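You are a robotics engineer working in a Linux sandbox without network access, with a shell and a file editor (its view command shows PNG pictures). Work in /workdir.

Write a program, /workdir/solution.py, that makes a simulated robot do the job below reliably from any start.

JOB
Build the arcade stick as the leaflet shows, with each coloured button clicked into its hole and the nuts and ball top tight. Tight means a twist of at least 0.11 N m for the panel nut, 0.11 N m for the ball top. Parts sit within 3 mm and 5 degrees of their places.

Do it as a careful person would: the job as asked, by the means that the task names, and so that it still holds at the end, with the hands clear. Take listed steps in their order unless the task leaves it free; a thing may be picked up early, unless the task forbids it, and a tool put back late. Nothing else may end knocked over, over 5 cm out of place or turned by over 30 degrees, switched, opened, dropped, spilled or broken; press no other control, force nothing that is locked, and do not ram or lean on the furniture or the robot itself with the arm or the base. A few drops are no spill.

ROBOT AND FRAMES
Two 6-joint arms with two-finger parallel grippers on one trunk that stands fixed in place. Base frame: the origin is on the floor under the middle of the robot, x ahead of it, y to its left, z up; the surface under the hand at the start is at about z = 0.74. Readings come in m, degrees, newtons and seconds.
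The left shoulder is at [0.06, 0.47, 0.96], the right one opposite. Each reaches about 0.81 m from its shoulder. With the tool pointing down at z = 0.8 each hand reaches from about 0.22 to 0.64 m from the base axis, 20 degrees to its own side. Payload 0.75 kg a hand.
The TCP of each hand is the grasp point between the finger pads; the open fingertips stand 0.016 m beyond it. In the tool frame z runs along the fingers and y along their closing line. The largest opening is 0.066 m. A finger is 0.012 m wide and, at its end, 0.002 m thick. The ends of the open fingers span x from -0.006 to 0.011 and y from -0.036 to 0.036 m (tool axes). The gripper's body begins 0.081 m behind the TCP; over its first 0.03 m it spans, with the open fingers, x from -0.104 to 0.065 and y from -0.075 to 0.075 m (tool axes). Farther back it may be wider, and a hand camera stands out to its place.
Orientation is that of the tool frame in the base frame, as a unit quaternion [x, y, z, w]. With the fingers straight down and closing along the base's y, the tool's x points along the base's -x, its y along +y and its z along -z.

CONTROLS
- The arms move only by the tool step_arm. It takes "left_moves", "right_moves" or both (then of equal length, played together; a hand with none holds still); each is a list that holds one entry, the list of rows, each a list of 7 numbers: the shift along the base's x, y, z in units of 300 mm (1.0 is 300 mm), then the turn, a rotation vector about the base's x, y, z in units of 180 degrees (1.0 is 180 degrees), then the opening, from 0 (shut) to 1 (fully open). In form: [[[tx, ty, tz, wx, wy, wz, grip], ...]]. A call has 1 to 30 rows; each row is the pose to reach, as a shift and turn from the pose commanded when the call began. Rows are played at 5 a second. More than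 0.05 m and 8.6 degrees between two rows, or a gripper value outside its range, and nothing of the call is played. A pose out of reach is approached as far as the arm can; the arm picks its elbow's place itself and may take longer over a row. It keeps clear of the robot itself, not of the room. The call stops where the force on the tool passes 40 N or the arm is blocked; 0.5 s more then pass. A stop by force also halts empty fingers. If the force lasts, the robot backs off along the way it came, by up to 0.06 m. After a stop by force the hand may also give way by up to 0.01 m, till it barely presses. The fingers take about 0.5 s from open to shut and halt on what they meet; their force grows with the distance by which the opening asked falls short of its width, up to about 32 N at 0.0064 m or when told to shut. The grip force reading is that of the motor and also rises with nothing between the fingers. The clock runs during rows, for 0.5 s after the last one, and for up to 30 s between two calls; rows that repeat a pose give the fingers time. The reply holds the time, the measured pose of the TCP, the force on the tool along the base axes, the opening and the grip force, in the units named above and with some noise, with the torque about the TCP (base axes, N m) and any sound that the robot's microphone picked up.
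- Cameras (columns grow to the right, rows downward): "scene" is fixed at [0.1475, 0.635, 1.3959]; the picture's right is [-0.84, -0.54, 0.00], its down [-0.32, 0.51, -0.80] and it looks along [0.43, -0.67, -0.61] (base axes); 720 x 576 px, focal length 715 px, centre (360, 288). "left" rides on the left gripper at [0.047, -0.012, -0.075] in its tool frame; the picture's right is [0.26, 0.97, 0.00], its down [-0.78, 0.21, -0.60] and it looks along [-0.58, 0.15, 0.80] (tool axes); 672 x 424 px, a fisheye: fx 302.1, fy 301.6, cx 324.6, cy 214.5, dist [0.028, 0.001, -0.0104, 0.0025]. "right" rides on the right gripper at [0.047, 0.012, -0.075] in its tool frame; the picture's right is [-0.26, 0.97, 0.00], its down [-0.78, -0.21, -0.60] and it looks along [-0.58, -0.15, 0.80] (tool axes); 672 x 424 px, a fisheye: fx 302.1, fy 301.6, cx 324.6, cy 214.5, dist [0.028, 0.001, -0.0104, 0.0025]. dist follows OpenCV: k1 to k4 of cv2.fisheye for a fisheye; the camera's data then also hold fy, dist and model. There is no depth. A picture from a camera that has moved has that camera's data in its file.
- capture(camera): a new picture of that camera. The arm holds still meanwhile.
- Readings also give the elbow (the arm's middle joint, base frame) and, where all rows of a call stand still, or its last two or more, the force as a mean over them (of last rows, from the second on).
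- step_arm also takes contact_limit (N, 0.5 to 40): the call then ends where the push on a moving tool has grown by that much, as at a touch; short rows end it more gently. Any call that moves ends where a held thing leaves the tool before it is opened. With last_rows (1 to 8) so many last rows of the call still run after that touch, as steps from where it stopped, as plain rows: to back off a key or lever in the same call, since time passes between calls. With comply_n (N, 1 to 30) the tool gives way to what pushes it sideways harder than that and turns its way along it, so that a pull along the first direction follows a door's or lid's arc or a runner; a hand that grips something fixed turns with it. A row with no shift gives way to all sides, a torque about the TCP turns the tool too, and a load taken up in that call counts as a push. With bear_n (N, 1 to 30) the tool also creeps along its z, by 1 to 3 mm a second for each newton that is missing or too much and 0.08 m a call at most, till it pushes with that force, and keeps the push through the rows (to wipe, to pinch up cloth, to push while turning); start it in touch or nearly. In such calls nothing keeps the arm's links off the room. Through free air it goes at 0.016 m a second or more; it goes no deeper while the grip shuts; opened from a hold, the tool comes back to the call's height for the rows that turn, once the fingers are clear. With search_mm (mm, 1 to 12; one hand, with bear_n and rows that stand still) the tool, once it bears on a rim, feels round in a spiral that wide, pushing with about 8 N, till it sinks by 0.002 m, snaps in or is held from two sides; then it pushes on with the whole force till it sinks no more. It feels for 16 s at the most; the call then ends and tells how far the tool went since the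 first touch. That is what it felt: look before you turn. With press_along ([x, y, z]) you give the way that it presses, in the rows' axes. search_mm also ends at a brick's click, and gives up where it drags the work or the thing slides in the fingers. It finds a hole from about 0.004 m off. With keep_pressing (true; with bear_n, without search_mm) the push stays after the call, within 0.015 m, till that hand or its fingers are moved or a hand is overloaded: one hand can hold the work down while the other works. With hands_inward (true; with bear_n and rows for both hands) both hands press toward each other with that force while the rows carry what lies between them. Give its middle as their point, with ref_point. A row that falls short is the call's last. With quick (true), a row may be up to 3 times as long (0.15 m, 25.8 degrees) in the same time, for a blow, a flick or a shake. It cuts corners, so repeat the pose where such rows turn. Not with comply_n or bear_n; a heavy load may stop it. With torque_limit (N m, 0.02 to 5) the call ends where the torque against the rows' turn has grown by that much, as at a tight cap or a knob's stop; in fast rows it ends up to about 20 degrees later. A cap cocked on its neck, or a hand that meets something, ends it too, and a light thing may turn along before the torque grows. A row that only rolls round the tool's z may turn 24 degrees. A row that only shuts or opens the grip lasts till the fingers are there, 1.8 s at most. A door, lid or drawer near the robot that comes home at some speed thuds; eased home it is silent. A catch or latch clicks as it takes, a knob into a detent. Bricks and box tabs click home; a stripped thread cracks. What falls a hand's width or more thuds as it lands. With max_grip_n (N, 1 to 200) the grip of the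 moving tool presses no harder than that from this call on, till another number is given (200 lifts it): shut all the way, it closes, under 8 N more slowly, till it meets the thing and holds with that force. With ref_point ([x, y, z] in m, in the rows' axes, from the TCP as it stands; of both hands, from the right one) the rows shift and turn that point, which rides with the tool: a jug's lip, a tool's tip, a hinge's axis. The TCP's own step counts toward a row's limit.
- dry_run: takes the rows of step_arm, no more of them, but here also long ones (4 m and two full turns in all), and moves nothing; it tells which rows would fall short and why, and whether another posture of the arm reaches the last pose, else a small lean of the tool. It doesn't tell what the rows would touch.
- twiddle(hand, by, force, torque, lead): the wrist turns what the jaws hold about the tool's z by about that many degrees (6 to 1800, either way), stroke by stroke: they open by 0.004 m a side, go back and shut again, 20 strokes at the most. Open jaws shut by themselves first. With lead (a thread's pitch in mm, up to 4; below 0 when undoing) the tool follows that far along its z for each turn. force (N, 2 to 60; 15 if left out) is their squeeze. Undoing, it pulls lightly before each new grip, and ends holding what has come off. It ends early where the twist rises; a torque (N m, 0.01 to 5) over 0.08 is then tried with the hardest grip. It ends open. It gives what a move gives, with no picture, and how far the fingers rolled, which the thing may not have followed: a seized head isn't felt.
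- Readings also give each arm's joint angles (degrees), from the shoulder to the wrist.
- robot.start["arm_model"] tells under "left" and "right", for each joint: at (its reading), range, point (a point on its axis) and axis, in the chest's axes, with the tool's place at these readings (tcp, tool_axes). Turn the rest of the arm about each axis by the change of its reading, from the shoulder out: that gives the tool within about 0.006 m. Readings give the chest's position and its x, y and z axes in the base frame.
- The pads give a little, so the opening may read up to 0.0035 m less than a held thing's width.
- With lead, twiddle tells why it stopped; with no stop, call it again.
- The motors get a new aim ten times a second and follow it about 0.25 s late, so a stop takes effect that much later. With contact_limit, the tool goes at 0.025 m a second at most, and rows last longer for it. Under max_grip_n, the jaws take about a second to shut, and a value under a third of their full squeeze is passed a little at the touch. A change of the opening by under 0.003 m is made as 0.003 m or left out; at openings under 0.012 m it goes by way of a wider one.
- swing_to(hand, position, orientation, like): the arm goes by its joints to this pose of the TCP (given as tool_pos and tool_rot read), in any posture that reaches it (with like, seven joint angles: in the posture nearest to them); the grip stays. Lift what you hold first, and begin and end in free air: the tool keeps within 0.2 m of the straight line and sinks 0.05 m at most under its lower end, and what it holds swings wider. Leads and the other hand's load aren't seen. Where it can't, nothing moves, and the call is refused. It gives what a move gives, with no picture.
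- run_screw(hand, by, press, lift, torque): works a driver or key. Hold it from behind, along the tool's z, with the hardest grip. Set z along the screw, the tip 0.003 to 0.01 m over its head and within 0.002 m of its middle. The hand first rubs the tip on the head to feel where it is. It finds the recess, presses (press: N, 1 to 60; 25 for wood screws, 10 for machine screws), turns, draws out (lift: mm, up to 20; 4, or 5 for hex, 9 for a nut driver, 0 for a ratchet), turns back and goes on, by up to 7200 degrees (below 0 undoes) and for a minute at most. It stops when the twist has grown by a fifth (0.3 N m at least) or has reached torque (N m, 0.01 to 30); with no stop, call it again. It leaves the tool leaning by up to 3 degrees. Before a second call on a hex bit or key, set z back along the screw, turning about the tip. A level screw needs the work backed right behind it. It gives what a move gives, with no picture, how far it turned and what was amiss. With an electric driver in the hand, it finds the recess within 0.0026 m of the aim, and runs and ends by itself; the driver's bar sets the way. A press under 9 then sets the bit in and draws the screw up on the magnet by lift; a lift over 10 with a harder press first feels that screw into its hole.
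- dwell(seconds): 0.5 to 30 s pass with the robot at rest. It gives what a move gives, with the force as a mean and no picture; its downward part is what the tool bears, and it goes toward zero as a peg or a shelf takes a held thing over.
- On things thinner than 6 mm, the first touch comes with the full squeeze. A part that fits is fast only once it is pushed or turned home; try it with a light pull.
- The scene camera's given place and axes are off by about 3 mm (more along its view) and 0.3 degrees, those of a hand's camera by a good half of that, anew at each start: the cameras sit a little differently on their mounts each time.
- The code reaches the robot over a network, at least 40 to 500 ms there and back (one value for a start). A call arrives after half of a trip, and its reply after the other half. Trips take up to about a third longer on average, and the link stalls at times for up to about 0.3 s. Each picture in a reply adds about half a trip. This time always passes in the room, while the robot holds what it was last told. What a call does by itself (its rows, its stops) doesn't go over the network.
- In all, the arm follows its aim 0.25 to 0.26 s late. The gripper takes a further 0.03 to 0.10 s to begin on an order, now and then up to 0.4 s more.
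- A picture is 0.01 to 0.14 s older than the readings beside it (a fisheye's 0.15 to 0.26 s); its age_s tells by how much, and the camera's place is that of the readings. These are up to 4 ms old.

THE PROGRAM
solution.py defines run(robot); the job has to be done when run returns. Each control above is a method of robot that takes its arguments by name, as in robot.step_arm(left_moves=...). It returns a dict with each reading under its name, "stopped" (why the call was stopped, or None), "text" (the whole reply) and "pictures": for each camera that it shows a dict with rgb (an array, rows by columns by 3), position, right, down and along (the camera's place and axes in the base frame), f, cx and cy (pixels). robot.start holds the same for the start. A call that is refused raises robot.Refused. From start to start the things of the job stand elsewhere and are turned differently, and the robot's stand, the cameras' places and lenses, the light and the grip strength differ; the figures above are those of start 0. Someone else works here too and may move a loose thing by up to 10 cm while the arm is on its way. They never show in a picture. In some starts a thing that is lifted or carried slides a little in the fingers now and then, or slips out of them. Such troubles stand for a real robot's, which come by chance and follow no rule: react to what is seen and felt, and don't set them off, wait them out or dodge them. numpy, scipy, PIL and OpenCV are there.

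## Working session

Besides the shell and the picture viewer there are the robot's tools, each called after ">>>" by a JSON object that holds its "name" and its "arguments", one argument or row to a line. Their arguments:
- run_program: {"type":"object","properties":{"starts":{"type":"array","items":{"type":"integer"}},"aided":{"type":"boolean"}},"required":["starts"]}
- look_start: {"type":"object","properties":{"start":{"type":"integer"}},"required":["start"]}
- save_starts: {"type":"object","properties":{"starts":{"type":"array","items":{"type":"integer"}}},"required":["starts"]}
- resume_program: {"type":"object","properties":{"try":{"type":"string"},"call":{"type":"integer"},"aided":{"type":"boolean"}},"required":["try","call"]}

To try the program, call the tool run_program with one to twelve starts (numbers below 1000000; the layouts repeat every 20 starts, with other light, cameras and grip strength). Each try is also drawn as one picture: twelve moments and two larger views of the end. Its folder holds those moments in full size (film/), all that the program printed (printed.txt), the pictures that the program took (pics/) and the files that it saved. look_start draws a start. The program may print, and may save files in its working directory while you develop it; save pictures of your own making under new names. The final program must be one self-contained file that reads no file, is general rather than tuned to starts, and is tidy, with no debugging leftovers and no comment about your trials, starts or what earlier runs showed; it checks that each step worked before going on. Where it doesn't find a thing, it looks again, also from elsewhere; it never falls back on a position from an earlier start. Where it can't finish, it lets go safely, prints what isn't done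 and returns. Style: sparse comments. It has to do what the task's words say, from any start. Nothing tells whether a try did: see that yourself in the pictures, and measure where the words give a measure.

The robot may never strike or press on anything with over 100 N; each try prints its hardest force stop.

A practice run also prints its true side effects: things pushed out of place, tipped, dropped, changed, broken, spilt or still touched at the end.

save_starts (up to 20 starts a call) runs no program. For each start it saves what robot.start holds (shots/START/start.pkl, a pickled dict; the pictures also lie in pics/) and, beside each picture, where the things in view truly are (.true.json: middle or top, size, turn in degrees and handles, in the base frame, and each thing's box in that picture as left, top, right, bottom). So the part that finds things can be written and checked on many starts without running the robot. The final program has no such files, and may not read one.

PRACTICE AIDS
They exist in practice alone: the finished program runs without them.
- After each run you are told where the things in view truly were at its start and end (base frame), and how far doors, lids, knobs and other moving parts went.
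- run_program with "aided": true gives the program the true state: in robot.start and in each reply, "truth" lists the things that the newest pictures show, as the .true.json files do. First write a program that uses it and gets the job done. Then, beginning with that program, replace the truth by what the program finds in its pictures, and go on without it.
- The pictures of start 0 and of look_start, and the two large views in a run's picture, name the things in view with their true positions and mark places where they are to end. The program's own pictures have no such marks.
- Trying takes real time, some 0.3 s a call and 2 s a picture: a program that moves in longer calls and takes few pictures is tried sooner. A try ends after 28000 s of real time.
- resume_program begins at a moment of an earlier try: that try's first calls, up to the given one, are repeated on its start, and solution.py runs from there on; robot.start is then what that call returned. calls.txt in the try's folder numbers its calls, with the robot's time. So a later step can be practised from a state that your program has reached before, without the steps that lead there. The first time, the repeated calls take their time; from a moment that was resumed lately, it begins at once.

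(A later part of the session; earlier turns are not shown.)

```bash
cd /workdir/dev; sed -n 376,493p src/a_geom.py; sed -n 1,40p src/b_arm.py
```

```text
class Fit:
    """The motion d about a pivot that lays model edges on those of the pictures; each picture may slip by `slack` pixels."""

    def __init__(self, views, sets, pivot, cov, d, reaches, slack=1e-3):
        self.pivot, slips = pivot, np.eye(len(views))
        prior, x = block_diag(np.linalg.inv(cov), np.eye(2 * len(views)) / slack ** 2), np.r_[d, np.zeros(2 * len(views))]
        for reach in reaches:
            motion, rows = moved(np.eye(4), x[:6], pivot), []
            for view, (P, T, W), own in zip(views, sets, slips):
                P = apply(motion, P)
                uv, n = view.normals(P, T @ motion[:3, :3].T)
                off, w = view.find_edges(uv + own @ x[6:].reshape(-1, 2), n, reach)
                rows.append((np.c_[np.einsum('ij,ijk->ik', n, view.flow(P, pivot + x[:3])), np.kron(own, n)], off, w * W, W))
            J, off, w, W = (np.concatenate(column) for column in zip(*rows))
            step = 0 * x
            for scale in (0.5, 0.35, 0.3):
                soft = w / (1 + ((off - J @ step) / (scale * reach)) ** 2) ** 2
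                info = (J.T * soft) @ J
                step = np.linalg.solve(info + prior, (J.T * soft) @ off - prior @ x)
            x = x + step
        self.d, self.info, self.cov, self.count = x[:6], info[:6, :6], np.linalg.inv(info + prior)[:6, :6], W.sum()
        self.matched = (w * np.exp(-((off - J @ step) / 0.9) ** 2)).sum()
        self.share = self.matched / self.count
        self.merit = self.matched - 0.5 * x @ prior @ x
        self.unbiased = self.d + np.linalg.solve(self.info + np.linalg.inv(spread(30, 10)), prior[:6] @ x)


def guesses(views, sets, pivot, cov, count):
    """The likeliest motions on a grid over the directions in which the picture is most in doubt."""
    sizes, axes = np.linalg.eigh(cov)
    root = axes * np.sqrt(np.maximum(sizes, 0))
    thin = max(1, sum(len(s[0]) for s in sets) // 350)
    data = [(view, *view.normals(P[::thin], T[::thin]), view.flow(P[::thin], pivot), W[::thin])
            for view, (P, T, W) in zip(views, sets)]
    A = np.vstack([np.einsum('ij,ijk->ik', n, flow) for _, _, n, flow, _ in data]) @ root
    _, pixels, ways = np.linalg.svd(A / np.sqrt(len(A)), full_matrices=False)
    for step in (1.5, 2.5, 4.0, 6.0):
        halves = (2.7 * pixels[:4] / step + 0.5).astype(int)
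        if np.prod(2 * halves + 1) < 9000:
            break
    grid = np.stack(np.meshgrid(*[np.arange(-h, h + 1) for h in halves], indexing='ij'), -1) * step / pixels[:4]
    D = grid @ ways[:4] @ root.T
    score = sum(view.edge_score(uv + (D @ flow.reshape(-1, 6).T).reshape(D.shape[:-1] + (-1, 2)), n, max(1.5, 0.8 * step)) @ W
                for view, uv, n, flow, W in data)
    score = score * np.exp(-0.015 * (grid ** 2).sum(-1))
    peak = score == ndimage.maximum_filter(score, 3)
    return D[peak][np.argsort(-score[peak])[:count]], step


def rivals(views, sets, pivot, cov, d, count=160, reach=16):
    """The best of many quick fits that start from around d."""
    motion, prior, rows = moved(np.eye(4), d, pivot), np.linalg.inv(cov), []
    thin = max(1, sum(len(s[0]) for s in sets) // 300)
    for view, (P, T, W) in zip(views, sets):
        P = apply(motion, P[::thin])
        uv, n = view.normals(P, T[::thin] @ motion[:3, :3].T)
        rows.append((np.einsum('ij,ijk->ik', n, view.flow(P, pivot + d[:3])), *view.peaks(uv, n, reach), thin * W[::thin]))
    J, off, size, W = (np.concatenate(x) for x in zip(*rows))
    size, outer, points = np.minimum(size / 0.04, 1), (J[:, :, None] * J[:, None]).reshape(-1, 36), np.arange(len(J))
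    root = np.linalg.cholesky(np.linalg.inv(J.T @ J / len(J) / 5 ** 2 + prior))
    D = np.random.default_rng(0).normal(size=(count, 6)) @ root.T
    for blur in (2.5, 1.7, 1.1, 0.7):
        mass, pull = (ndimage.gaussian_filter1d(x, 2 * blur, mode='constant') * 5 * blur for x in (size, size * off))
        pull = pull / (mass + 1e-9)
        for _ in range(3):
            at = points, np.clip(np.round(2 * (D @ J.T + reach)).astype(int), 0, 4 * reach)
            w = W * np.minimum(mass[at], 1)
            D = np.linalg.solve((w @ outer).reshape(-1, 6, 6) + prior, ((w * pull[at]) @ J - prior @ d)[..., None])[..., 0]
    merit = w.sum(1) - 0.5 * (((d + D) @ prior) * (d + D)).sum(1)
    best = []
    for k in np.argsort(-merit)[:30]:
        if all(np.abs(J @ (D[k] - other)).max() > 2 for other in best):
            best.append(D[k])
    return d + np.array(best[:3])


def align(views, things, cov, others=(), pivot=None, tries=3):
    """Fits things, as one rigid body, to the pictures; None where too little of them is in view."""
    pivot = things[0].at if pivot is None else pivot

    def edges(d):
        there = [t.put(moved(t.pose, d, pivot)) for t in things]
        back = inv(moved(np.eye(4), d, pivot))
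        found = [(v, seen_edges(v, there, others)) for v in views]
        found = [(v, (apply(back, P), T @ back[:3, :3].T, W)) for v, (P, T, W) in found if len(P) > 5]
        return tuple(zip(*found)) if sum(len(s[0]) for _, s in found) > 15 else None

    def best_of(starts, reaches):
        return max((Fit(*data, pivot, cov, d, reaches) for d in starts), key=lambda f: f.merit)

    data = edges(np.zeros(6))
    if data is None:
        return None
    starts, step = guesses(*data, pivot, cov, tries)
    best = best_of(starts, (2 * step + 1, step + 2, 3, 2))
    for _ in range(3):
        data = edges(best.d)
        if data is None:
            return None
        last = Fit(*data, pivot, cov, best.d, (3, 2, 2))
        best = best_of(rivals(*data, pivot, cov, last.d), (3, 2, 2))
        if best.merit < 1.02 * last.merit:
            return max(best, last, key=lambda f: f.merit)
    return best


def scan(views, things, offsets, blur, count):
    """How well the things' edges show when they are shifted by each offset, and how much edge is in view."""
    score, weight = np.zeros(len(offsets)), 0.0
    for view in views:
        P, T, W = seen_edges(view, things)
        thin = max(1, len(P) // count)
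        if len(P) > 3:
            P, T, W = P[::thin], T[::thin], W[::thin] * thin
            score += view.edge_score(view.project(P + offsets[:, None]), view.normals(P, T)[1], blur) @ W
            weight += W.sum()
    return score, weight


FINGER = np.array([(16, -1.5, 8.3, 0, 2.1), (-15, -13, 15.5, 3, 15.5), (-30, -18.5, 22.5, 4.6, 21),
                   (-42, -25.5, 32.5, 5, 24), (-58, -23.5, 29.5, 5, 25), (-78, -20.5, 25.5, 5, 25)]) * MM
MOUNT = frame((0.047, 0.012, -0.075), rot(EZ * 14.85 * DEG) @ rot(EY * -36.63 * DEG) @ rot(EZ * 90 * DEG))
LIMITS = np.array([(-100, 150), (-90, 67.5), (24, 160), (-160, 160), (12, 121), (-171, 171)]) * DEG
OPEN = 0.066


def finger_corners(width, side):
    return np.array([[(x, side * (y + width / 2), z) for x in (x0, x1) for y in (y0, y1)] for z, x0, x1, y0, y1 in FINGER])


def finger_shape(width):
    shape, w = Shape(), width / MM / 2
    for s in (1, -1):
        shape.line((5.25, s * w, 16), (-0.15, s * w, 16), 2.0)
        shape.line((8.65, s * (w + 2.9), 14.1), (14.55, s * (w + 15.5), -15))
        shape.line((-2.05, s * (w + 0.15), 14.2), (-18.05, s * (w + 4.6), -30))
    return shape


def tool_turn(way, lean, roll=0.0):
    """Tool axes for fingers that lean from straight down toward the heading; with no roll the camera is under them."""
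    return rot(EZ * way) @ rot(EY * (np.pi - lean)) @ rot(EZ * roll)


class Arm:
    """One arm: its kinematics, what pictures have taught about its errors, and moves that allow for its friction."""

    PRIOR = np.r_[np.array([1.0, 1.0, 1.0, 2.5, 2.5, 2.5]) * DEG, 7 * MM, 7 * MM, 4 * MM, [0.4 * DEG] * 2, [1 * MM] * 3, [0.2 * DEG] * 3]
    LOCAL = spread(0.6, 0.15)
    # What one push on the case may add to the variance of its place, and so to that of every pose found from it.
    CREEP = spread((0.7, 0.7, 0), (0, 0, 0.15))
    # A moving joint trails its aim by the sag, and by the band against its way.
    SAG = np.array([0, -1.3, -0.35, 0, -0.15, 0]) * DEG
    BAND = np.array([0.17, 0.92, 0.36, 0.1, 0.12, 0.13]) * DEG
    TRIM = np.repeat([7 * MM, 1.5 * DEG], 3)
    EXTRA = np.array([0.05, 0.6, 0.15, 0.2, 0.2, 0.2]) * DEG
```

```bash
cd /workdir/dev; cat src/c_kit.py src/d_plan.py
```

```text
TABLE, MAT, RIM = 0.740, 0.750, 0.800
STUDS = [(x, y) for y in (-104, 104) for x in (-64, 64)]
HOLES = [(u, v - 38 * near) for near in (0, 1) for u, v in ((-14, 20), (20, 32), (56, 32), (92, 26))]
COLOURS = ['blue', 'red', 'yellow', 'white', 'white', 'yellow', 'blue', 'red']
TRAY_HOLES = [(x, y) for y in (-182, -236, -290) for x in (-41, 11, 63) if (x, y) != (-41, -290)]
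POCKET = (2, 70)
POSTS = [(-48, 8), (-48, -68)]


def case_shape():
    s = Shape()
    x, y, wall, top, floor = 77.9, 117.9, 3.8, 800, 758
    s.outline((-x, x), (-y, y), top, 13)
    quarter = [(x - wall, 92.1), (52.1, 92.1), (52.1, y - wall)]
    inner = [(a * p[0], b * p[1]) for a, b in ((1, 1), (-1, 1), (-1, -1), (1, -1)) for p in quarter[::a * b]]
    s.loop(inner, top)
    s.loop(inner, floor)
    for a in (1, -1):
        s.solid((a * x, a * (x - wall)), (13 - y, y - 13), (750, top))
        s.solid((13 - x, x - 13), (a * y, a * (y - wall)), (750, top))
        s.solid((POCKET[0] + a * 22.6, POCKET[0] + a * 25.5), (POCKET[1] - 25.5, POCKET[1] + 25.5), (floor, 772))
        s.solid((POCKET[0] - 25.5, POCKET[0] + 25.5), (POCKET[1] + a * 22.6, POCKET[1] + a * 25.5), (floor, 772))
        s.line((-78.5, a * 30.2, 772), (-78.5, a * 30.2, 785.2), 0.7)
        s.line((-78.5, -30.2, 778.6 + a * 6.6), (-78.5, 30.2, 778.6 + a * 6.6), 0.7)
        for b in (1, -1):
            s.solid((a * 52.1, a * (x - wall)), (b * 92.1, b * (y - wall)), (750, top))
            s.line((a * 52.1, b * 92.1, floor), (a * 52.1, b * 92.1, top), 0.4)
            s.drum(13, (750, top), (a * (x - 13), b * (y - 13)), (0, 0), 0)
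    s.solid((wall - x, x - wall), (wall - y, y - wall), (750, floor))
    for half, z in itertools.product((22.6, 25.5), (floor, 772)):
        s.outline((POCKET[0] - half, POCKET[0] + half), (POCKET[1] - half, POCKET[1] + half), z, 0, 0.8)
    for at in STUDS:
        s.drum(2.8, (top, 809.3), at, (0, 0), 0.5)
        s.circle((*at, 810), 2.1, 0.5)
    for at in POSTS:
        s.drum(3.9, (floor, 764), at, (0.6, 0.6), 0.6)
    return s


def bench_shape():
    s = Shape()
    s.outline((-204.5, 94.5), (-329.6, 329.6), 749.7)
    s.solid((-204.5, 94.5), (-329.6, 329.6), (740, 749.7))
    s.outline((-62.1, 84.2), (-311.3, -159), 755, 0, 0.7)
    s.solid((-62.1, 84.2), (-311.3, -159), (750, 755))
    return s


def tray_shape():
    s = Shape()
    s.solid((-62.1, 84.2), (-311.3, -159), (750, 755))
    for at in TRAY_HOLES:
        s.circle((*at, 755), 10.5)
    return s


def room_shape():
    """The table, the leaflet's easel and the nests, as far as the hands must mind them."""
    s = Shape()
    s.solid((-260, 500), (-700, 700), (700, 740))
    s.solid((-150, 200), (350, 600), (740, 800))
    for k in range(4):
        s.solid((108 + 22 * k, 400), (-260, 260), (740, 800 + 60 * k))
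    for x, y in itertools.product((-171, -129), (65, 115)):
        s.solid((x - 4, x + 4), (y - 3, y + 3), (750, 764))
    s.drum(10, (750, 760), (-167, -165))
    for at in ((-163, -100), (-163, -235)):
        s.drum(3, (750, 762), at)
    return s


def body_shape():
    """The robot's platform and the arms' columns, from its chest, with the margin that the hands must keep."""
    s = Shape()
    s.solid((-400, 176), (-600, 600), (-205, -98))
    for y in (-470, 470):
        s.drum(85, (-110, 290), (60, y), (0, 0), 0)
    return s


def panel_shape():
    s = Shape()
    s.outline((-118, 118), (-78, 78), 3, 13.5)
    s.outline((-118, 118), (-78, 78), 0, 13.5, 0.4)
    s.solid((-118, 118), (-65, 65), (0, 3))
    s.solid((-105, 105), (-78, 78), (0, 3))
    for at in HOLES:
        s.circle((*at, 3), 14.9)
    s.circle((-70, 2, 3), 10.8)
    for x, y in STUDS:
        s.circle((y, x, 3), 3.4)
        s.drum(13.5, (0, 3), (y, x), (0, 0), 0)
    return s


def board_shape():
    s = Shape()
    s.outline((-20, 20), (-45, 45), 1.6, 1)
    s.solid((-20, 20), (-45, 45), (0, 1.6))
    for k in (1, -1):
        s.circle((0, k * 38, 1.6), 2.05)
        s.box((k * 11.4, k * 18.6), (-16, 28), (1.6, 8.9))
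    s.box((6, 18), (-42, -26), (1.6, 11.7))
    s.box((-5, 5), (3, 13), (1.6, 2.6), 0.5)
    return s


def joystick_shape():
    s = Shape()
    s.box((-35, 35), (-27, 27), (38.4, 40))
    s.box((-21.2, 21.2), (-21.2, 21.2), (3.4, 38.4))
    s.box((-21.8, 21.8), (-21.8, 21.8), (0, 3.4))
    s.drum(8.2, (40, 43), rims=(0.5, 1))
    s.drum(4.5, (43, 78.7), rims=(0, 0.6))
    s.drum(3, (80.2, 87.3), rims=(0.4, 0.4))
    s.circle((0, 0, 88), 2.4, 0.6)
    return s


def button_shape():
    s = Shape()
    s.drum(9.9, (0.4, 5.7), rims=(0.7, 0), weight=0.7)
    s.circle((0, 0, 5.35), 9.9)
    s.drum(13, (5.7, 7.8), rims=(0.4, 0), weight=0)
    s.drum(14.55, (7.8, 24.2), rims=(0.6, 0))
    s.drum(16.5, (24.2, 26), rims=(0, 0), weight=0)
    s.circle((0, 0, 25), 16.65)
    s.drum(12.1, (26, 29.5), rims=(0.5, 0.4), weight=0.5)
    return s


def nut_shape():
    s = Shape()
    s.drum(9, (0, 2), rims=(0, 0), weight=0)
    s.drum(10.9, (2, 11.8), rims=(0.4, 0), weight=0.4)
    s.circle((0, 0, 12.3), 10.2)
    return s


def ring_shape(outer, inner, height):
    s = Shape()
    s.drum(outer, (0, height), rims=(height > 3, 1))
    s.circle((0, 0, height), inner, 0.6)
    return s


def ball_shape():
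    s = Shape()
    s.balls.append((np.array([0, 0, 15.5]) * MM, 17.5 * MM))
    return s


SHAPES = {'joystick': joystick_shape(), 'board': board_shape(), 'panel': panel_shape(), 'nut': nut_shape(),
          'button': button_shape(), 'sleeve': ring_shape(6.2, 4.7, 35.5), 'washer': ring_shape(18.9, 7, 1.6), 'ball': ball_shape()}


PAD = np.array([3, 0, 12]) * MM
# Round parts: the width between the pads, and the height on the axis at which they grip.
PINCH = {'joystick': (9, 62), 'nut': (22, 9.5), 'button': (33, 25), 'sleeve': (13, 28), 'washer': (38, 1), 'ball': (35, 15.5)}
# The same for fingers that come from the side or from below.
WAIST = {'joystick': (9, 66), 'nut': (22, 6.5), 'button': (29, 12.5), 'sleeve': (13, 18), 'ball': (35, 15.5)}


def hand_points(width, side):
    """Points on the gripper, and the room that each should keep."""
    z = np.array([16, 13, 10, 6, 2, -3, -9, -15, -22, -30, -42, -58, -78]) * MM
    x0, x1, y0, y1 = (np.interp(-z, -FINGER[:, 0], FINGER[:, k]) for k in (1, 2, 3, 4))
    fingers = np.vstack([np.c_[x, s * (y + width / 2), z] for x in (x0, (x0 + x1) / 2, x1) for y in (y0, y1) for s in (1, -1)])
    ring = np.array([level(a) for a in np.arange(8) * np.pi / 4])
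    body = np.vstack([list(itertools.product((-22, 0, 22), range(-72, 73, 12), (-80,))),
                      list(itertools.product((-22, 22), (-75, 75), (-100,))),
                      list(itertools.product((-122, -100, -75, -48), (-25, 0, 25), (-88, -130))),
                      (53, 14 * side, -83) + 14 * np.vstack([ring, 0.7 * (ring + EZ), EZ]),
                      *[35 * ring - h * EZ for h in (110, 140, 170)]]) * MM
    return np.vstack([fingers, body]), np.r_[np.zeros(len(fingers)), np.full(len(body), 4 * MM)]


def clearance(arm, poses, width, things):
    P, room = hand_points(width, arm.side)
    P, room = np.vstack([apply(T, P) for T in poses]), np.tile(room, len(poses))
    least = 1.0
    for thing in things:
        Q = apply(inv(thing.pose), P)
        near = ((Q > thing.shape.bounds[0] - 0.012) & (Q < thing.shape.bounds[1] + 0.012)).all(1)
        if near.any():
            least = min(least, (thing.shape.distance(Q[near]) - room[near]).min())
    return least


class Grip:
    """The tool's pose in a part's frame, the part's width between the pads, and the openings before and after."""

    def __init__(self, point, R, width, cost=0.0, opening=None):
        self.pose, self.width, self.cost = frame(np.array(point) * MM - R @ PAD, R), width * MM, cost
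        self.open, self.loose = np.array([opening or width + 9, opening or width + 4.5]) * MM


def web_grip(a, b, way, lean, roll, depth):
    """Fingers that reach so deep into two holes of the panel. Their edges bear on the rims; slanted ones lever the panel out."""
    ahead, R = level(heading(b - a) + way), tool_turn(heading(b - a) + way, lean, roll)
    corners = np.array([(FINGER[row, side], 0, FINGER[row, 0]) - PAD for row, side in ((1, 1), (0, 1), (0, 2), (1, 2))]) @ R.T / MM
    outline = np.linspace(corners[:-1], corners[1:], 200).reshape(-1, 3)
    height = 3 - depth - corners[:, 2].min()
    ends = outline[np.abs(outline[:, 2] + height - 1.5) < 1.5] @ ahead
    half = min(np.ptp(ends) / 2, 14)
    lever = half / 15 * np.tan(max(angle(corners[0] - corners[1], EZ), angle(corners[3] - corners[2], EZ)))
    cost = 0.2 * (norm(b - a) < 40) + 0.12 * (10 - depth) + 25 * max(lever - 0.25, 0) ** 2 if lever < 0.6 else np.inf
    point = np.r_[(a + b) / 2, height] - (ends.min() + half) * ahead
    return Grip(point, R, norm(b - a) - 2 * np.sqrt(15 ** 2 - half ** 2), cost, norm(b - a) - 5)


@functools.cache
def grips(kind, tumbled=False):
    """Groups of grips; those of a group differ only by a symmetry of the part."""
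    leans = [*range(0, 61, 5), *range(70, 171 * tumbled, 10)]
    styles = [(lean * DEG, roll) for lean in leans for roll in (0, np.pi) if lean or not roll]
    if kind == 'board':
        spots = [((12, -34, 9.5), 12, 90, 0), ((12, -30.5, 10), 12, 90, 0.1), ((12, -34, 10), 16, 0, 0.3),
                 ((15, -8, 8), 7.2, 90, 0.2), ((15, 8, 8), 7.2, 90, 0.2)]
        return [[Grip(at, tool_turn((way + flip) * DEG, lean, roll), width, cost)]
                for at, width, way, cost in spots for flip in (0, 180) for lean, roll in styles]
    if kind == 'panel':
        webs = [(np.array(HOLES[a]), np.array(HOLES[b])) for a, b in ((0, 5), (0, 4))]
        return [[web_grip(a, b, way, lean, roll, depth)]
                for a, b in webs for way in (np.pi / 2, -np.pi / 2) for lean, roll in styles if lean < 0.7 for depth in (10, 8, 6)]
    holds = [(*(WAIST.get(kind, PINCH[kind]) if lean > 65 * DEG else PINCH[kind]), lean, roll, 0) for lean, roll in styles]
    holds += [(38, 4.5, 0, 0, 1)] * (kind == 'washer')
    rounds = [[Grip((0, 0, height), tool_turn(way * DEG, lean, roll), width, cost) for way in range(0, 360, 10)]
              for width, height, lean, roll, cost in holds]
    return [group[k::18] for group in rounds for k in range(18)] if kind == 'joystick' else rounds


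def strain(arm, T):
    """A cost for how awkward the pose is; infinite where it or the way down to it is out of reach."""
    stretch = norm(T[:3, 3] - arm.links[2] * T[:3, 2] - arm.shoulder)
    if T[2, 2] > -0.4 or stretch > 0.61:
        return np.inf
    room = min(arm.room(T), arm.room(shifted(T, 0.05 * EZ)))
    if room < 1 * DEG:
        return np.inf
    q = arm.inverse(T)
    limits = 0.6 * np.exp(-room / (8 * DEG)) + np.exp((stretch - 0.595) / 0.012) + 0.03 * q[5] ** 2 + 0.05 * q[3] ** 2
    return angle(T[:3, 2], -EZ) ** 2 + limits + sum(0.5 * np.exp(-(norm(q - s) / 0.25) ** 2) for s in arm.shunned)


def easiest(arm, poses, width, things, limit=np.inf):
    """The cost and index of the easiest pose that keeps clear of the things."""
    costs = np.array([strain(arm, T) for T in poses])
    best = limit, None
    for k in np.argsort(costs):
        if costs[k] >= best[0]:
            break
        room = clearance(arm, [shifted(poses[k], h * EZ) for h in (0, 0.012, 0.03)], width, things)
        cost = costs[k] + 1.5 * np.exp(-room / MM) if room > 0.3 * MM else np.inf
        if cost < best[0]:
            best = cost, k
    return best


def plan(arms, part, goal, things, turning=False):
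    """The arm and grip that take the part to the goal most easily, as (cost, arm, grip); None if there is none."""
    options = []
    for arm, group in itertools.product(arms, grips(part.kind, min(part.axis[2], goal[2, 2]) < 0.5)):
        ends = [[pose @ grip.pose for grip in group] for pose in (part.pose, goal)]
        bound = group[0].cost + min(strain(arm, T) for T in ends[0])
        if bound < np.inf:
            bound += ndimage.maximum_filter1d([strain(arm, T) for T in ends[1]], 1 + 4 * turning, mode='wrap').min()
        if bound < np.inf:
            options.append((bound, arm, group, ends))
    best = None
    for bound, arm, group, (picks, places) in sorted(options, key=lambda o: o[0]):
        if best and bound > best[0]:
            break
        first, k = easiest(arm, picks, group[0].open, things)
        if k is not None:
            cost = max(bound, group[0].cost + first + easiest(arm, places, group[0].loose, things)[0])
            if cost < (best[0] if best else np.inf):
                best = cost, arm, group[k]
    return best


def sweep(arms, part, things):
    """The best stroke about an upright part's axis: the arm, and its grips in clockwise order."""
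    width, height = PINCH[part.kind]
    best = 0, None, []
    for arm, lean, roll in itertools.product(arms, range(0, 56, 5), (0, np.pi)):
        runs = [[]]
        for a in range(90, -91, -5):
            grip = Grip((0, 0, height), tool_turn(heading(part.at - arm.shoulder) + a * DEG, lean * DEG, roll), width)
            T = frame(part.at) @ grip.pose
            if min(arm.room(T), arm.room(shifted(T, 0.03 * EZ))) > 3 * DEG and clearance(arm, [T], grip.open, things) > MM:
                runs[-1].append(grip)
            else:
                runs.append([])
        run = max(runs, key=len)
        merit = np.sqrt(len(run)) * (1 - 0.012 * lean - 0.04 * bool(roll))
        best = max(best, (merit, arm, run), key=lambda b: b[0])
    if len(best[2]) < 3:
        raise Trouble(f'no hand can turn the {part.kind}')
    return best[1:]


def viewpoint(arm, target, distance, lean, roll, twist, things):
    """The reachable pose, nearest to the angles wished for, that shows the target beyond the fingertips; or None."""
    sight = arm.mount[:3, 3] + distance * unit(np.array([-0.26, -0.07 * arm.side, 1]))
    angles = np.array(list(itertools.product(range(0, 66, 5), range(-180, 180, 15), range(-60, 61, 15))))
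    wish = (wrap(angles - (lean, roll * arm.side, twist * arm.side), 360) / (12, 60, 40)) ** 2
    for lean, roll, twist in angles[np.argsort(wish.sum(1))] * DEG:
        R = tool_turn(heading(target - arm.shoulder) + twist, lean, roll)
        T = frame(target - R @ sight, R)
        if arm.room(T) > 4 * DEG and arm.room(shifted(T, 0.02 * EZ)) > DEG and clearance(arm, [T], OPEN, things) > 0.01:
            return T
    return None
```

```bash
cd /workdir/dev; cat src/e_find.py src/f_cell.py
```

```text
TINTS = {'button': ('red', 'yellow', 'blue', 'white'), 'ball': ('red',), 'nut': ('white', 'black'), 'sleeve': ('black',)}
TILTS = {'button': range(0, 181, 18), 'nut': range(0, 181, 18), 'sleeve': (0, 30, 60, 75, 90), 'washer': (0, 15, 30), 'ball': (0,),
         'joystick': (0, 15, 32, 70, 95, 120), 'board': (0, 15), 'panel': (0, 8)}


def grid(*axes):
    return np.stack(np.meshgrid(*axes, indexing='ij'), -1).reshape(-1, len(axes))


def scene_view(picture):
    return View(picture, frame(picture['position'], np.transpose([picture['right'], picture['down'], picture['along']])))


def find_kit(view):
    """The pose of the case on its mat, from the scene camera; None if it does not show."""
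    kit = [Thing('fixed', shape, frame()) for shape in (case_shape(), bench_shape())]
    offsets = grid(*[np.arange(-0.08, 0.08, 0.005)] * 2, [0])
    found = []
    for x, y, yaw in itertools.product((0.42, 0.58), (-0.16, 0, 0.16), np.arange(-30, 31, 3) * DEG):
        pose = frame((x, y, 0), rot(EZ * yaw))
        score = scan([view], [t.put(pose) for t in kit], offsets, 3, 150)[0]
        found.append((score.max(), shifted(pose, offsets[score.argmax()])))
    pose = max(found, key=lambda f: f[0])[1]
    fit = align([view], [t.put(pose) for t in kit], spread((5, 5, 3), (0.3, 0.3, 2)), pivot=pose[:3, 3] + MAT * EZ)
    if not fit or fit.share < 0.25:
        return None
    pose = moved(pose, fit.d, fit.pivot)
    return frame(apply(pose, MAT * EZ) * (1, 1, 0), rot(EZ * heading(pose[:3, 0])))


def ground(P, things):
    """The height of the highest level block under each point."""
    z = np.full(len(P), TABLE)
    for thing in things:
        Q = apply(inv(thing.pose), P)[:, :2]
        drums = [((x - r, y - r), (x + r, y + r, top)) for x, y, r, _, top in thing.shape.drums]
        for low, high in thing.shape.boxes + drums if thing.axis[2] > 0.99 else ():
            z = np.maximum(z, ((Q > low[:2]) & (Q < high[:2])).all(1) * (high[2] + thing.at[2]))
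    return z


def resting(thing, things):
    """The thing, raised or lowered till it rests on the others."""
    P = apply(thing.pose, thing.shape.skin)
    return thing.put(shifted(thing.pose, (ground(P, things) - P[:, 2]).max() * EZ))


def blobs(views, known, P):
    """The places on the grid P where the views agree on a clump of edges that the known things do not explain."""
    shape, P = P.shape[:2], P.reshape(-1, 3).copy()
    P[:, 2] = ground(P, [t for t in known if t.kind in ('case', 'bench', 'panel')]) + 0.012
    total, count = np.zeros((2, len(P)))
    for view in views:
        size, way = view.edge_field()
        for u, v in np.round(view.project(seen_edges(view, [t for t in known if len(t.shape.P) or t.shape.balls])[0])).astype(int):
            size[max(v - 3, 0):v + 4, max(u - 3, 0):u + 4] = 0
        plain, c, s = (cv2.GaussianBlur(size * k, (0, 0), 9) for k in (1, np.cos(way), np.sin(way)))
        uv = view.project(P)
        seen = view.shows(uv) & (norm(P - view.eye, axis=1) < view.focal[0] / 700)
        total += seen * np.log(view.sample(plain - np.hypot(c, s), uv.reshape(*shape, 2)).ravel() + 0.01)
        count += seen
    value = ndimage.gaussian_filter((np.exp(total / np.maximum(count, 1)) * (count > 1)).reshape(shape), 1.5)
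    peaks = np.nonzero(((value == ndimage.maximum_filter(value, 5)) & (value > 0.04)).ravel())[0]
    return P[peaks[np.argsort(-value.ravel()[peaks])]]


def best_views(views, place, size, known, count=4):
    """The views that show the place best, from different sides."""
    P = place + size * grid((-0.4, 0, 0.4), (-0.4, 0, 0.4), (0, 0.4))
    worth = []
    for view in views:
        seen = view.shows(view.project(P))
        for thing in known:
            seen &= ~thing.hides(P, view.eye, -2 * MM) | (thing.distance(P) < 0)
        worth.append(seen.mean() ** 2 / max(norm(place - view.eye) * 300 / view.focal[0], 0.15) ** 1.5)
    worth, chosen = np.array(worth), []
    while len(chosen) < count and worth.max() > 1.0:
        chosen.append(views[worth.argmax()])
        worth *= [1 - np.exp(-(angle(v.eye - place, chosen[-1].eye - place) / (20 * DEG)) ** 2) * (0.7 + 0.3 * (v is chosen[-1])) for v in views]
    return chosen


def turns(kind, tilts):
    """Orientations of a part, spread evenly over these tilts in degrees."""
    spins = {'joystick': range(0, 180, 15), 'board': range(0, 360, 12), 'panel': range(0, 360, 4)}.get(kind, (0,))
    return [rot(level(way) * tilt * DEG) @ rot(EZ * spin * DEG) for tilt in tilts for spin in spins
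            for way in np.linspace(0, 2 * np.pi, max(1, round(20 * np.sin(tilt * DEG))), endpoint=False)]


def tint(P, views, known):
    """The name of the colour that the pictures show at these points."""
    pixels = []
    for view in views:
        uv = view.project(P)
        seen = view.shows(uv)
        for thing in known:
            seen &= ~thing.hides(P, view.eye, MM)
        white = np.percentile(view.rgb[::8, ::8][view.free[::8, ::8]], 80, axis=0)
        pixels.append(view.sample(view.rgb, uv[None])[0][seen] / white)
    r, g, b = np.vstack(pixels).T
    shares = {'red': r > 1.6 * np.maximum(g, b) + 0.05, 'yellow': (g > 1.5 * b + 0.05) & (r > 0.8 * g) & (r < 1.6 * g), 'blue': b > 1.5 * r + 0.08}
    shares = {name: mask.sum() / (len(r) + 1) for name, mask in shares.items()}
    name = max(shares, key=shares.get)
    return name if shares[name] > 0.35 else 'black' if (r + g + b < 0.9).sum() > 0.6 * len(r) else 'white'


def polish(part, views, known, cov):
    """A copy of the part, fitted to the pictures and with its colour; None if it cannot be what they show."""
    near = [t for t in known if t.kind != 'room' and t.distance(part.middle[None])[0] < part.size + 0.05]
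    for reaches in ((5, 4, 3), (3, 2, 2)) if part.size < 0.05 else ((9, 7, 5), (5, 4, 3), (3, 2, 2)):
        sets = [seen_edges(view, [part], near) for view in views]
        shown = [(view, edges) for view, edges in zip(views, sets) if len(edges[0]) > 5]
        if not shown:
            return None
        fit = Fit(*zip(*shown), part.middle, cov, np.zeros(6), reaches, slack=1.5)
        part = part.put(moved(part.pose, fit.d, fit.pivot))
    part.merit, part.share = fit.matched - 0.35 * fit.count, fit.matched / (fit.count + 10)
    if part.kind in TINTS:
        part.colour = tint(part.middle + 0.7 * (apply(part.pose, part.shape.skin) - part.middle), views, near)
    return part if part.colour in TINTS.get(part.kind, [None]) else None


def hunt(kind, place, views, known, tilts):
    """The part of this kind that fits the pictures best near the place, or None."""
    part = Thing(kind, SHAPES[kind], frame())
    small = part.size < 0.05
    step, reach = (3 * MM, 5) if small else (6 * MM, round(0.4 * part.size / (6 * MM)))
    side = step * np.arange(-reach, reach + 1)
    offsets = grid(side, side, (-0.01, -0.005, 0, 0.005) if small else (-0.007, 0.002))
    floor = [t for t in known if t.kind in ('case', 'bench', 'panel')]
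    found = []
    for R in turns(kind, tilts):
        guess = resting(part.put(frame(place - R @ part.middle, R)), floor)
        score, weight = scan(views, [guess], offsets, 2 if small else 4, 40 if small else 60)
        found.append((score.max() / np.sqrt(weight + 1), guess.put(shifted(guess.pose, offsets[score.argmax()]))))
    found = sorted(found, key=lambda f: -f[0])[:8]
    fits = [polish(guess, views, known, spread(0.7 * step / MM, (6, 6, 5) if max(tilts) else (3, 3, 5))) for _, guess in found]
    return max(filter(None, fits), key=lambda p: p.merit, default=None)


def recognise(kinds, place, views, known, tumbled):
    """The part, of one of these kinds, that explains best what the views show at the place; None if none does."""
    views = kinds and best_views(views, place, Thing(None, SHAPES[kinds[0]], frame()).size, known)
    if len(views) < 2:
        return None
    colour = tint(place + grid(*[(-0.005, 0, 0.005)] * 3), views, [])
    kinds = [kind for kind in kinds if colour in ('black', 'white') or colour in TINTS.get(kind, [colour])]
    fits = [hunt(kind, place, views, known, TILTS[kind] if tumbled else (0,)) for kind in kinds]
    note('blob', place, colour, fits)
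    return max(filter(None, fits), key=lambda p: p.merit, default=None)


def overlap(a, b):
    return min(a.distance(apply(b.pose, b.shape.skin)).min(), b.distance(apply(a.pose, a.shape.skin)).min(), a.distance(b.middle[None])[0]) < -3 * MM


SMALL = ('button', 'nut', 'sleeve', 'washer', 'ball')
NEEDED = collections.Counter(['joystick', 'board', 'panel', 'sleeve', 'washer', 'ball'] + ['nut'] * 4 + [f'{c} button' for c in COLOURS])
NESTS = {'board': (-150, 90, 760), 'panel': (-35, 238, 763.5), 'washer': (-167, -165, 760)}
# Where the hands look for parts: the hand's side, a place in the kit, and the hand's lean and twist.
STATIONS = [(-1, -60, 230, 15, 0), (-1, -220, 90, 10, 0), (-1, -220, -10, 10, 0), (-1, -170, -80, 35, 0),
            (1, -200, 40, 30, 0), (1, -220, -30, 0, 0), (1, -150, -120, 25, -45), (1, -190, -170, 0, 0), (1, -80, -120, 0, 0),
            (1, -80, -250, 0, 0), (1, -140, -230, 30, 50), (1, -190, -320, 0, 0), (1, -140, -370, 25, -30), (1, -80, -380, 0, 0),
            (1, -40, -350, 25, 30), (1, 50, -370, 0, 0), (1, 40, -230, 0, 0), (1, 10, -280, 30, -40)]
OUTSKIRTS = [(1, x, -490, lean, 0) for x in (-190, -50, 90) for lean in (0, 25)] + [(s, x, -60 * s, 0, 0) for s in (1, -1) for x in (-30, 60)] + \
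            [(-1, x, y, lean, 0) for x, y in ((-200, 200), (-170, 330), (-20, 330), (40, 200)) for lean in (0, 25)]


class Cell:
    """The two arms, and what is known of the things before them."""

    def __init__(self, robot):
        self.robot = robot
        self.arms = self.left, self.right = Arm(robot, 'left'), Arm(robot, 'right')
        self.case, self.bench = Thing('case', case_shape(), frame()), Thing('bench', bench_shape(), frame())
        self.room, self.tray = Thing('room', room_shape(), frame()), Thing('tray', tray_shape(), frame())
        self.body = Thing('body', body_shape(), frame(robot.start['chest position']))
        self.parts, self.scene, self.lost_at = [], None, None

    def place(self, x, y, z):
        """A point given in mm of the kit."""
        return apply(self.bench.pose, np.array([x, y, z]) * MM)

    def obstacles(self, but=None):
        return [self.case, self.bench, self.room, self.body] + [part for part in self.parts if part is not but]

    @staticmethod
    def home(arm):
        return frame(arm.shoulder + (0.30, 0.05 * arm.side, 0.02), tool_turn(0.2 * arm.side, 0))

    def lowest(self, arm, T):
        points = hand_points(arm.width, arm.side)[0]
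        if arm.held:
            points = np.vstack([points, apply(arm.grasp, arm.held.shape.skin)])
        return apply(T, points)[:, 2].min()

    def travel(self, arm, T, width=None):
        """Goes to T over everything on the bench, with the other arm out of the way."""
        arm.reaches(T)
        self.park([other for other in self.arms if other is not arm])
        self.fly(arm, T, width)

    def park(self, arms):
        for arm in arms:
            if norm(arm.at - self.home(arm)[:3, 3]) > 0.04:
                self.fly(arm, self.home(arm))

    def fly(self, arm, T, width=None):
        tops = [apply(p.pose, p.shape.skin)[:, 2].max() for p in self.parts if p is not arm.held]
        clear, start = max([0.84] + tops) + 0.022, arm.pose
        for extra in (0, 0.02, 0.05, 0.08):
            up, over = (arm.within_reach(shifted(P, max(0, clear + extra - self.lowest(arm, P)) * EZ)) for P in (start, T))
            arc = arm.arc(over, up)
            poses = [moved(*arm.error(q)) for q in arc]
            if min(self.lowest(arm, P) for P in poses) > clear - 0.004 and clearance(arm, poses, OPEN, [self.room, self.body]) > 0:
                break
        arm.follow(arm.line(up, 0.12), rest=False)
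        if arm.adrift:
            arm.take_over(arm.aim)
        arm.follow(arc + arm.line(T, 0.1, over), width)

    def marks(self, at):
        """The things by which a camera near this place finds its pose. A case that has been pushed counts alone."""
        near = self.left.creep and norm((at - self.case.at)[:2]) < 0.15
        return [self.case] + [p for p in self.parts if p.fitted and p.kind == 'panel'] + [self.bench] * (not near)

    def look(self, arm, free=True):
        """Takes a picture and finds from the kit in it where the hand truly is; the arm learns from it if it hangs free."""
        view, marks = arm.view(), self.marks(arm.at)
        fit = align([view], marks, 2 * arm.doubt() + spread(1.5, 0.35), [self.body] + [p for p in self.parts if p not in marks], arm.at, 6)
        view.sure = bool(fit and fit.share > 0.47 and fit.matched > 35)
        view.maps.clear()
        note('look', arm, view, fit)
        if view.sure and not free:
            view.pose = inv(moved(np.eye(4), fit.d, fit.pivot)) @ view.pose
        elif view.sure:
            arm.learn(inv(moved(np.eye(4), fit.unbiased, fit.pivot)) @ view.tool,
                      np.linalg.inv(0.4 * fit.info + np.linalg.inv(spread(30, 10))))
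            arm.read(arm.reply)
            view.tool, view.pose = arm.pose, arm.pose @ arm.mount
        return view

    def glance(self, arm, target, distance, lean, roll, twist):
        """A view of the target in a list, which is empty if the hand cannot look there."""
        T = viewpoint(arm, target, distance, lean, roll, twist, self.obstacles())
        if T is not None:
            with contextlib.suppress(Trouble):
                self.travel(arm, T, OPEN)
                return [self.look(arm)]
        return []

    def inspect(self, target, distance):
        """Views of the target from several sides."""
        arm = min(self.arms, key=lambda a: norm(a.shoulder - target) - 0.05 * (norm(a.at - target) < 0.2))
        return sum((self.glance(arm, target, distance, *angles) for angles in ((30, 0, -45), (0, 180, 0), (30, 0, 45))), [])

    def shift_stick(self, d, pivot):
        """Notes that the case, with all that is in it, has slid; what the arms learnt from it since it first moved is void."""
        for thing in [self.case] + [p for p in self.parts if p.fitted]:
            thing.pose = moved(thing.pose, d * (1, 1, 0, 0, 0, 1), pivot)
        for arm in self.arms:
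            arm.seen, arm.creep = [s for s in arm.seen if not s[3]], 1.0
            arm.solve()

    def overview(self):
        """The scene camera's view, in a list. The first one finds the camera by the kit; later ones find the case if it was pushed."""
        self.park(self.arms)
        view = scene_view(self.robot.capture(camera='scene')['pictures']['scene'])
        stick, loose = [self.case] + [p for p in self.parts if p.fitted], [p for p in self.parts if not p.fitted]
        if self.scene is None:
            fit = align([view], [self.case, self.bench], spread(5, 0.3), self.parts, self.place(0, 0, 770))
            if not fit or fit.share < 0.3:
                return []
            self.scene = inv(moved(np.eye(4), fit.d, fit.pivot)) @ view.pose
        view.pose = self.scene
        fit = align([view], stick, spread((5, 5, 0.2), (0.05, 0.05, 2.5)), loose, self.case.at + RIM * EZ)
        note('scene', view, fit)
        if fit and fit.share > 0.3 and norm(fit.d * (1, 1, 0, 0, 0, 0.12)) > 1.5 * MM:
            self.shift_stick(fit.d, fit.pivot)
        return [view]

    def prepare(self):
        """Finds the kit, and teaches each arm where its camera sits and how far off its readings are."""
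        pose = find_kit(scene_view(self.robot.start['pictures']['scene']))
        for arm in self.arms:
            arm.take_over(self.home(arm))
        if pose is None:
            pose = find_kit(scene_view(self.robot.capture(camera='scene')['pictures']['scene']))
        if pose is None:
            raise Trouble('the case is not in sight')
        self.case.pose = self.bench.pose = self.room.pose = self.tray.pose = pose
        for arm in self.arms:
            self.travel(arm, viewpoint(arm, self.place(-90, -160 * arm.side, 750), 0.24, 10, 0, 0, self.obstacles()))
            shots = []
            for width in (0.025, 0.06):
                arm.jaws(width)
                shots.append((arm.picture(), arm.width))
            note('mount', arm.find_mount(shots).share)
            for y, *angles in ((-50, 0.24, 10, 0, 0), (-30, 0.19, 30, 150, 0), (-110, 0.2, 0, -70, 0), (0, 0.2, 35, 0, 0), (-90, 0.19, 0, 60, 0)):
                self.glance(arm, self.place(0, y * arm.side, 790), *angles)

    def refit(self, part, views, cov, least=0.3):
        """Corrects the part's pose from the pictures; False if it is not seen there."""
        fit = align(views, [part], cov, self.obstacles(part), part.middle)
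        note('refit', part, views, fit)
        if not fit or fit.share < least:
            return False
        part.pose = moved(part.pose, fit.d, fit.pivot)
        return True

    def forget(self, part):
        self.parts.remove(part)
        self.lost_at = part.middle

    def lacks(self, name):
        return sum(part.name == name for part in self.parts) < NEEDED[name]

    def missing(self, kinds=SHAPES):
        return [kind for kind in kinds if any(name.endswith(kind) and self.lacks(name) for name in NEEDED)]

    def accept(self, part, least, checked=False):
        if not part or part.share < least + 0.07 * (part.kind == 'ball') or not self.lacks(part.name) or any(overlap(part, p) for p in self.parts):
            return False
        if part.tilt < 5 * DEG:
            part.pose = moved(part.pose, np.r_[0, 0, 0, np.cross(part.axis, EZ)], part.middle)
        part.fitted, part.checked = False, checked
        self.parts.append(part)
        note('found', part)
        return True

    def clumps(self, views, tried=()):
        """Places where something unknown shows, the clearest first."""
        xs, ys = np.arange(-300, 170, 3), np.arange(-560, 420, 3)
        area = apply(self.bench.pose, grid(xs, ys, [0]) * MM).reshape(len(xs), len(ys), 3)
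        for place in blobs(views, self.obstacles() + [self.tray], area):
            if min(t.distance(place[None])[0] for t in self.obstacles()) > 0 and all(norm(place - p) > 8 * MM for p in tried):
                yield place

    def identify(self, views):
        """Adds the missing parts that stand plainly in the views, then takes a close look at what else shows."""
        for part in [p for p in self.parts if not p.fitted]:
            shown = best_views(views, part.middle, part.size, self.obstacles(part))
            again = polish(part, shown, self.obstacles(part), spread(2, 2))
            if len(shown) > 2 and (not again or again.share < 0.3):
                self.forget(part)
                note('gone', part)
        for kind in self.missing(NESTS):
            part = Thing(kind, SHAPES[kind], frame(self.place(*NESTS[kind]), self.bench.pose[:3, :3]))
            self.accept(polish(part, best_views(views, part.middle, part.size, self.obstacles()), self.obstacles(), spread(2, 1)), 0.4)
        self.gather(views)
        for group in (('panel',), ('board',), ('joystick',), SMALL):
            places = itertools.islice(self.clumps(views), 10 * bool(self.missing(group)))
            guesses = [recognise(self.missing(group), place, views, self.obstacles(), group is SMALL) for place in places]
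            for guess in sorted(filter(None, guesses), key=lambda p: -p.share)[:5]:
                if self.missing(group) and min(t.distance(guess.middle[None])[0] for t in self.obstacles()) > 0:
                    views = views + self.inspect(guess.middle, 0.17 if group is SMALL else 0.21)
                    if self.accept(recognise(self.missing(group), guess.middle, views, self.obstacles(), True), 0.42, True):
                        self.gather(views)

    def gather(self, views):
        """Adds the small parts that stand upright; each one found makes its neighbours show better."""
        tried = []
        for _ in range(3):
            for place in itertools.islice(self.clumps(views, tried), 20 * bool(self.missing(SMALL))):
                tried.append(place)
                self.accept(recognise(self.missing(SMALL), place, views, self.obstacles(), False), 0.53)

    def search(self, name=None, near=None):
        """Looks for the named part, first around a place, or for all parts; then farther and farther afield."""
        nearest = STATIONS + OUTSKIRTS
        if near is not None:
            nearest = sorted(nearest, key=lambda s: norm(self.place(*s[1:3], 760) - near))[:6]
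        views = []
        for stations in [sorted(nearest)] * (near is not None) + [STATIONS, OUTSKIRTS]:
            for side, x, y, lean, twist in stations:
                views += self.glance(self.arms[side > 0], self.place(x, y, 760), 0.24, lean, 0, twist)
            self.identify(views + self.overview())
            if not (self.lacks(name) if name else self.missing()):
                return
```

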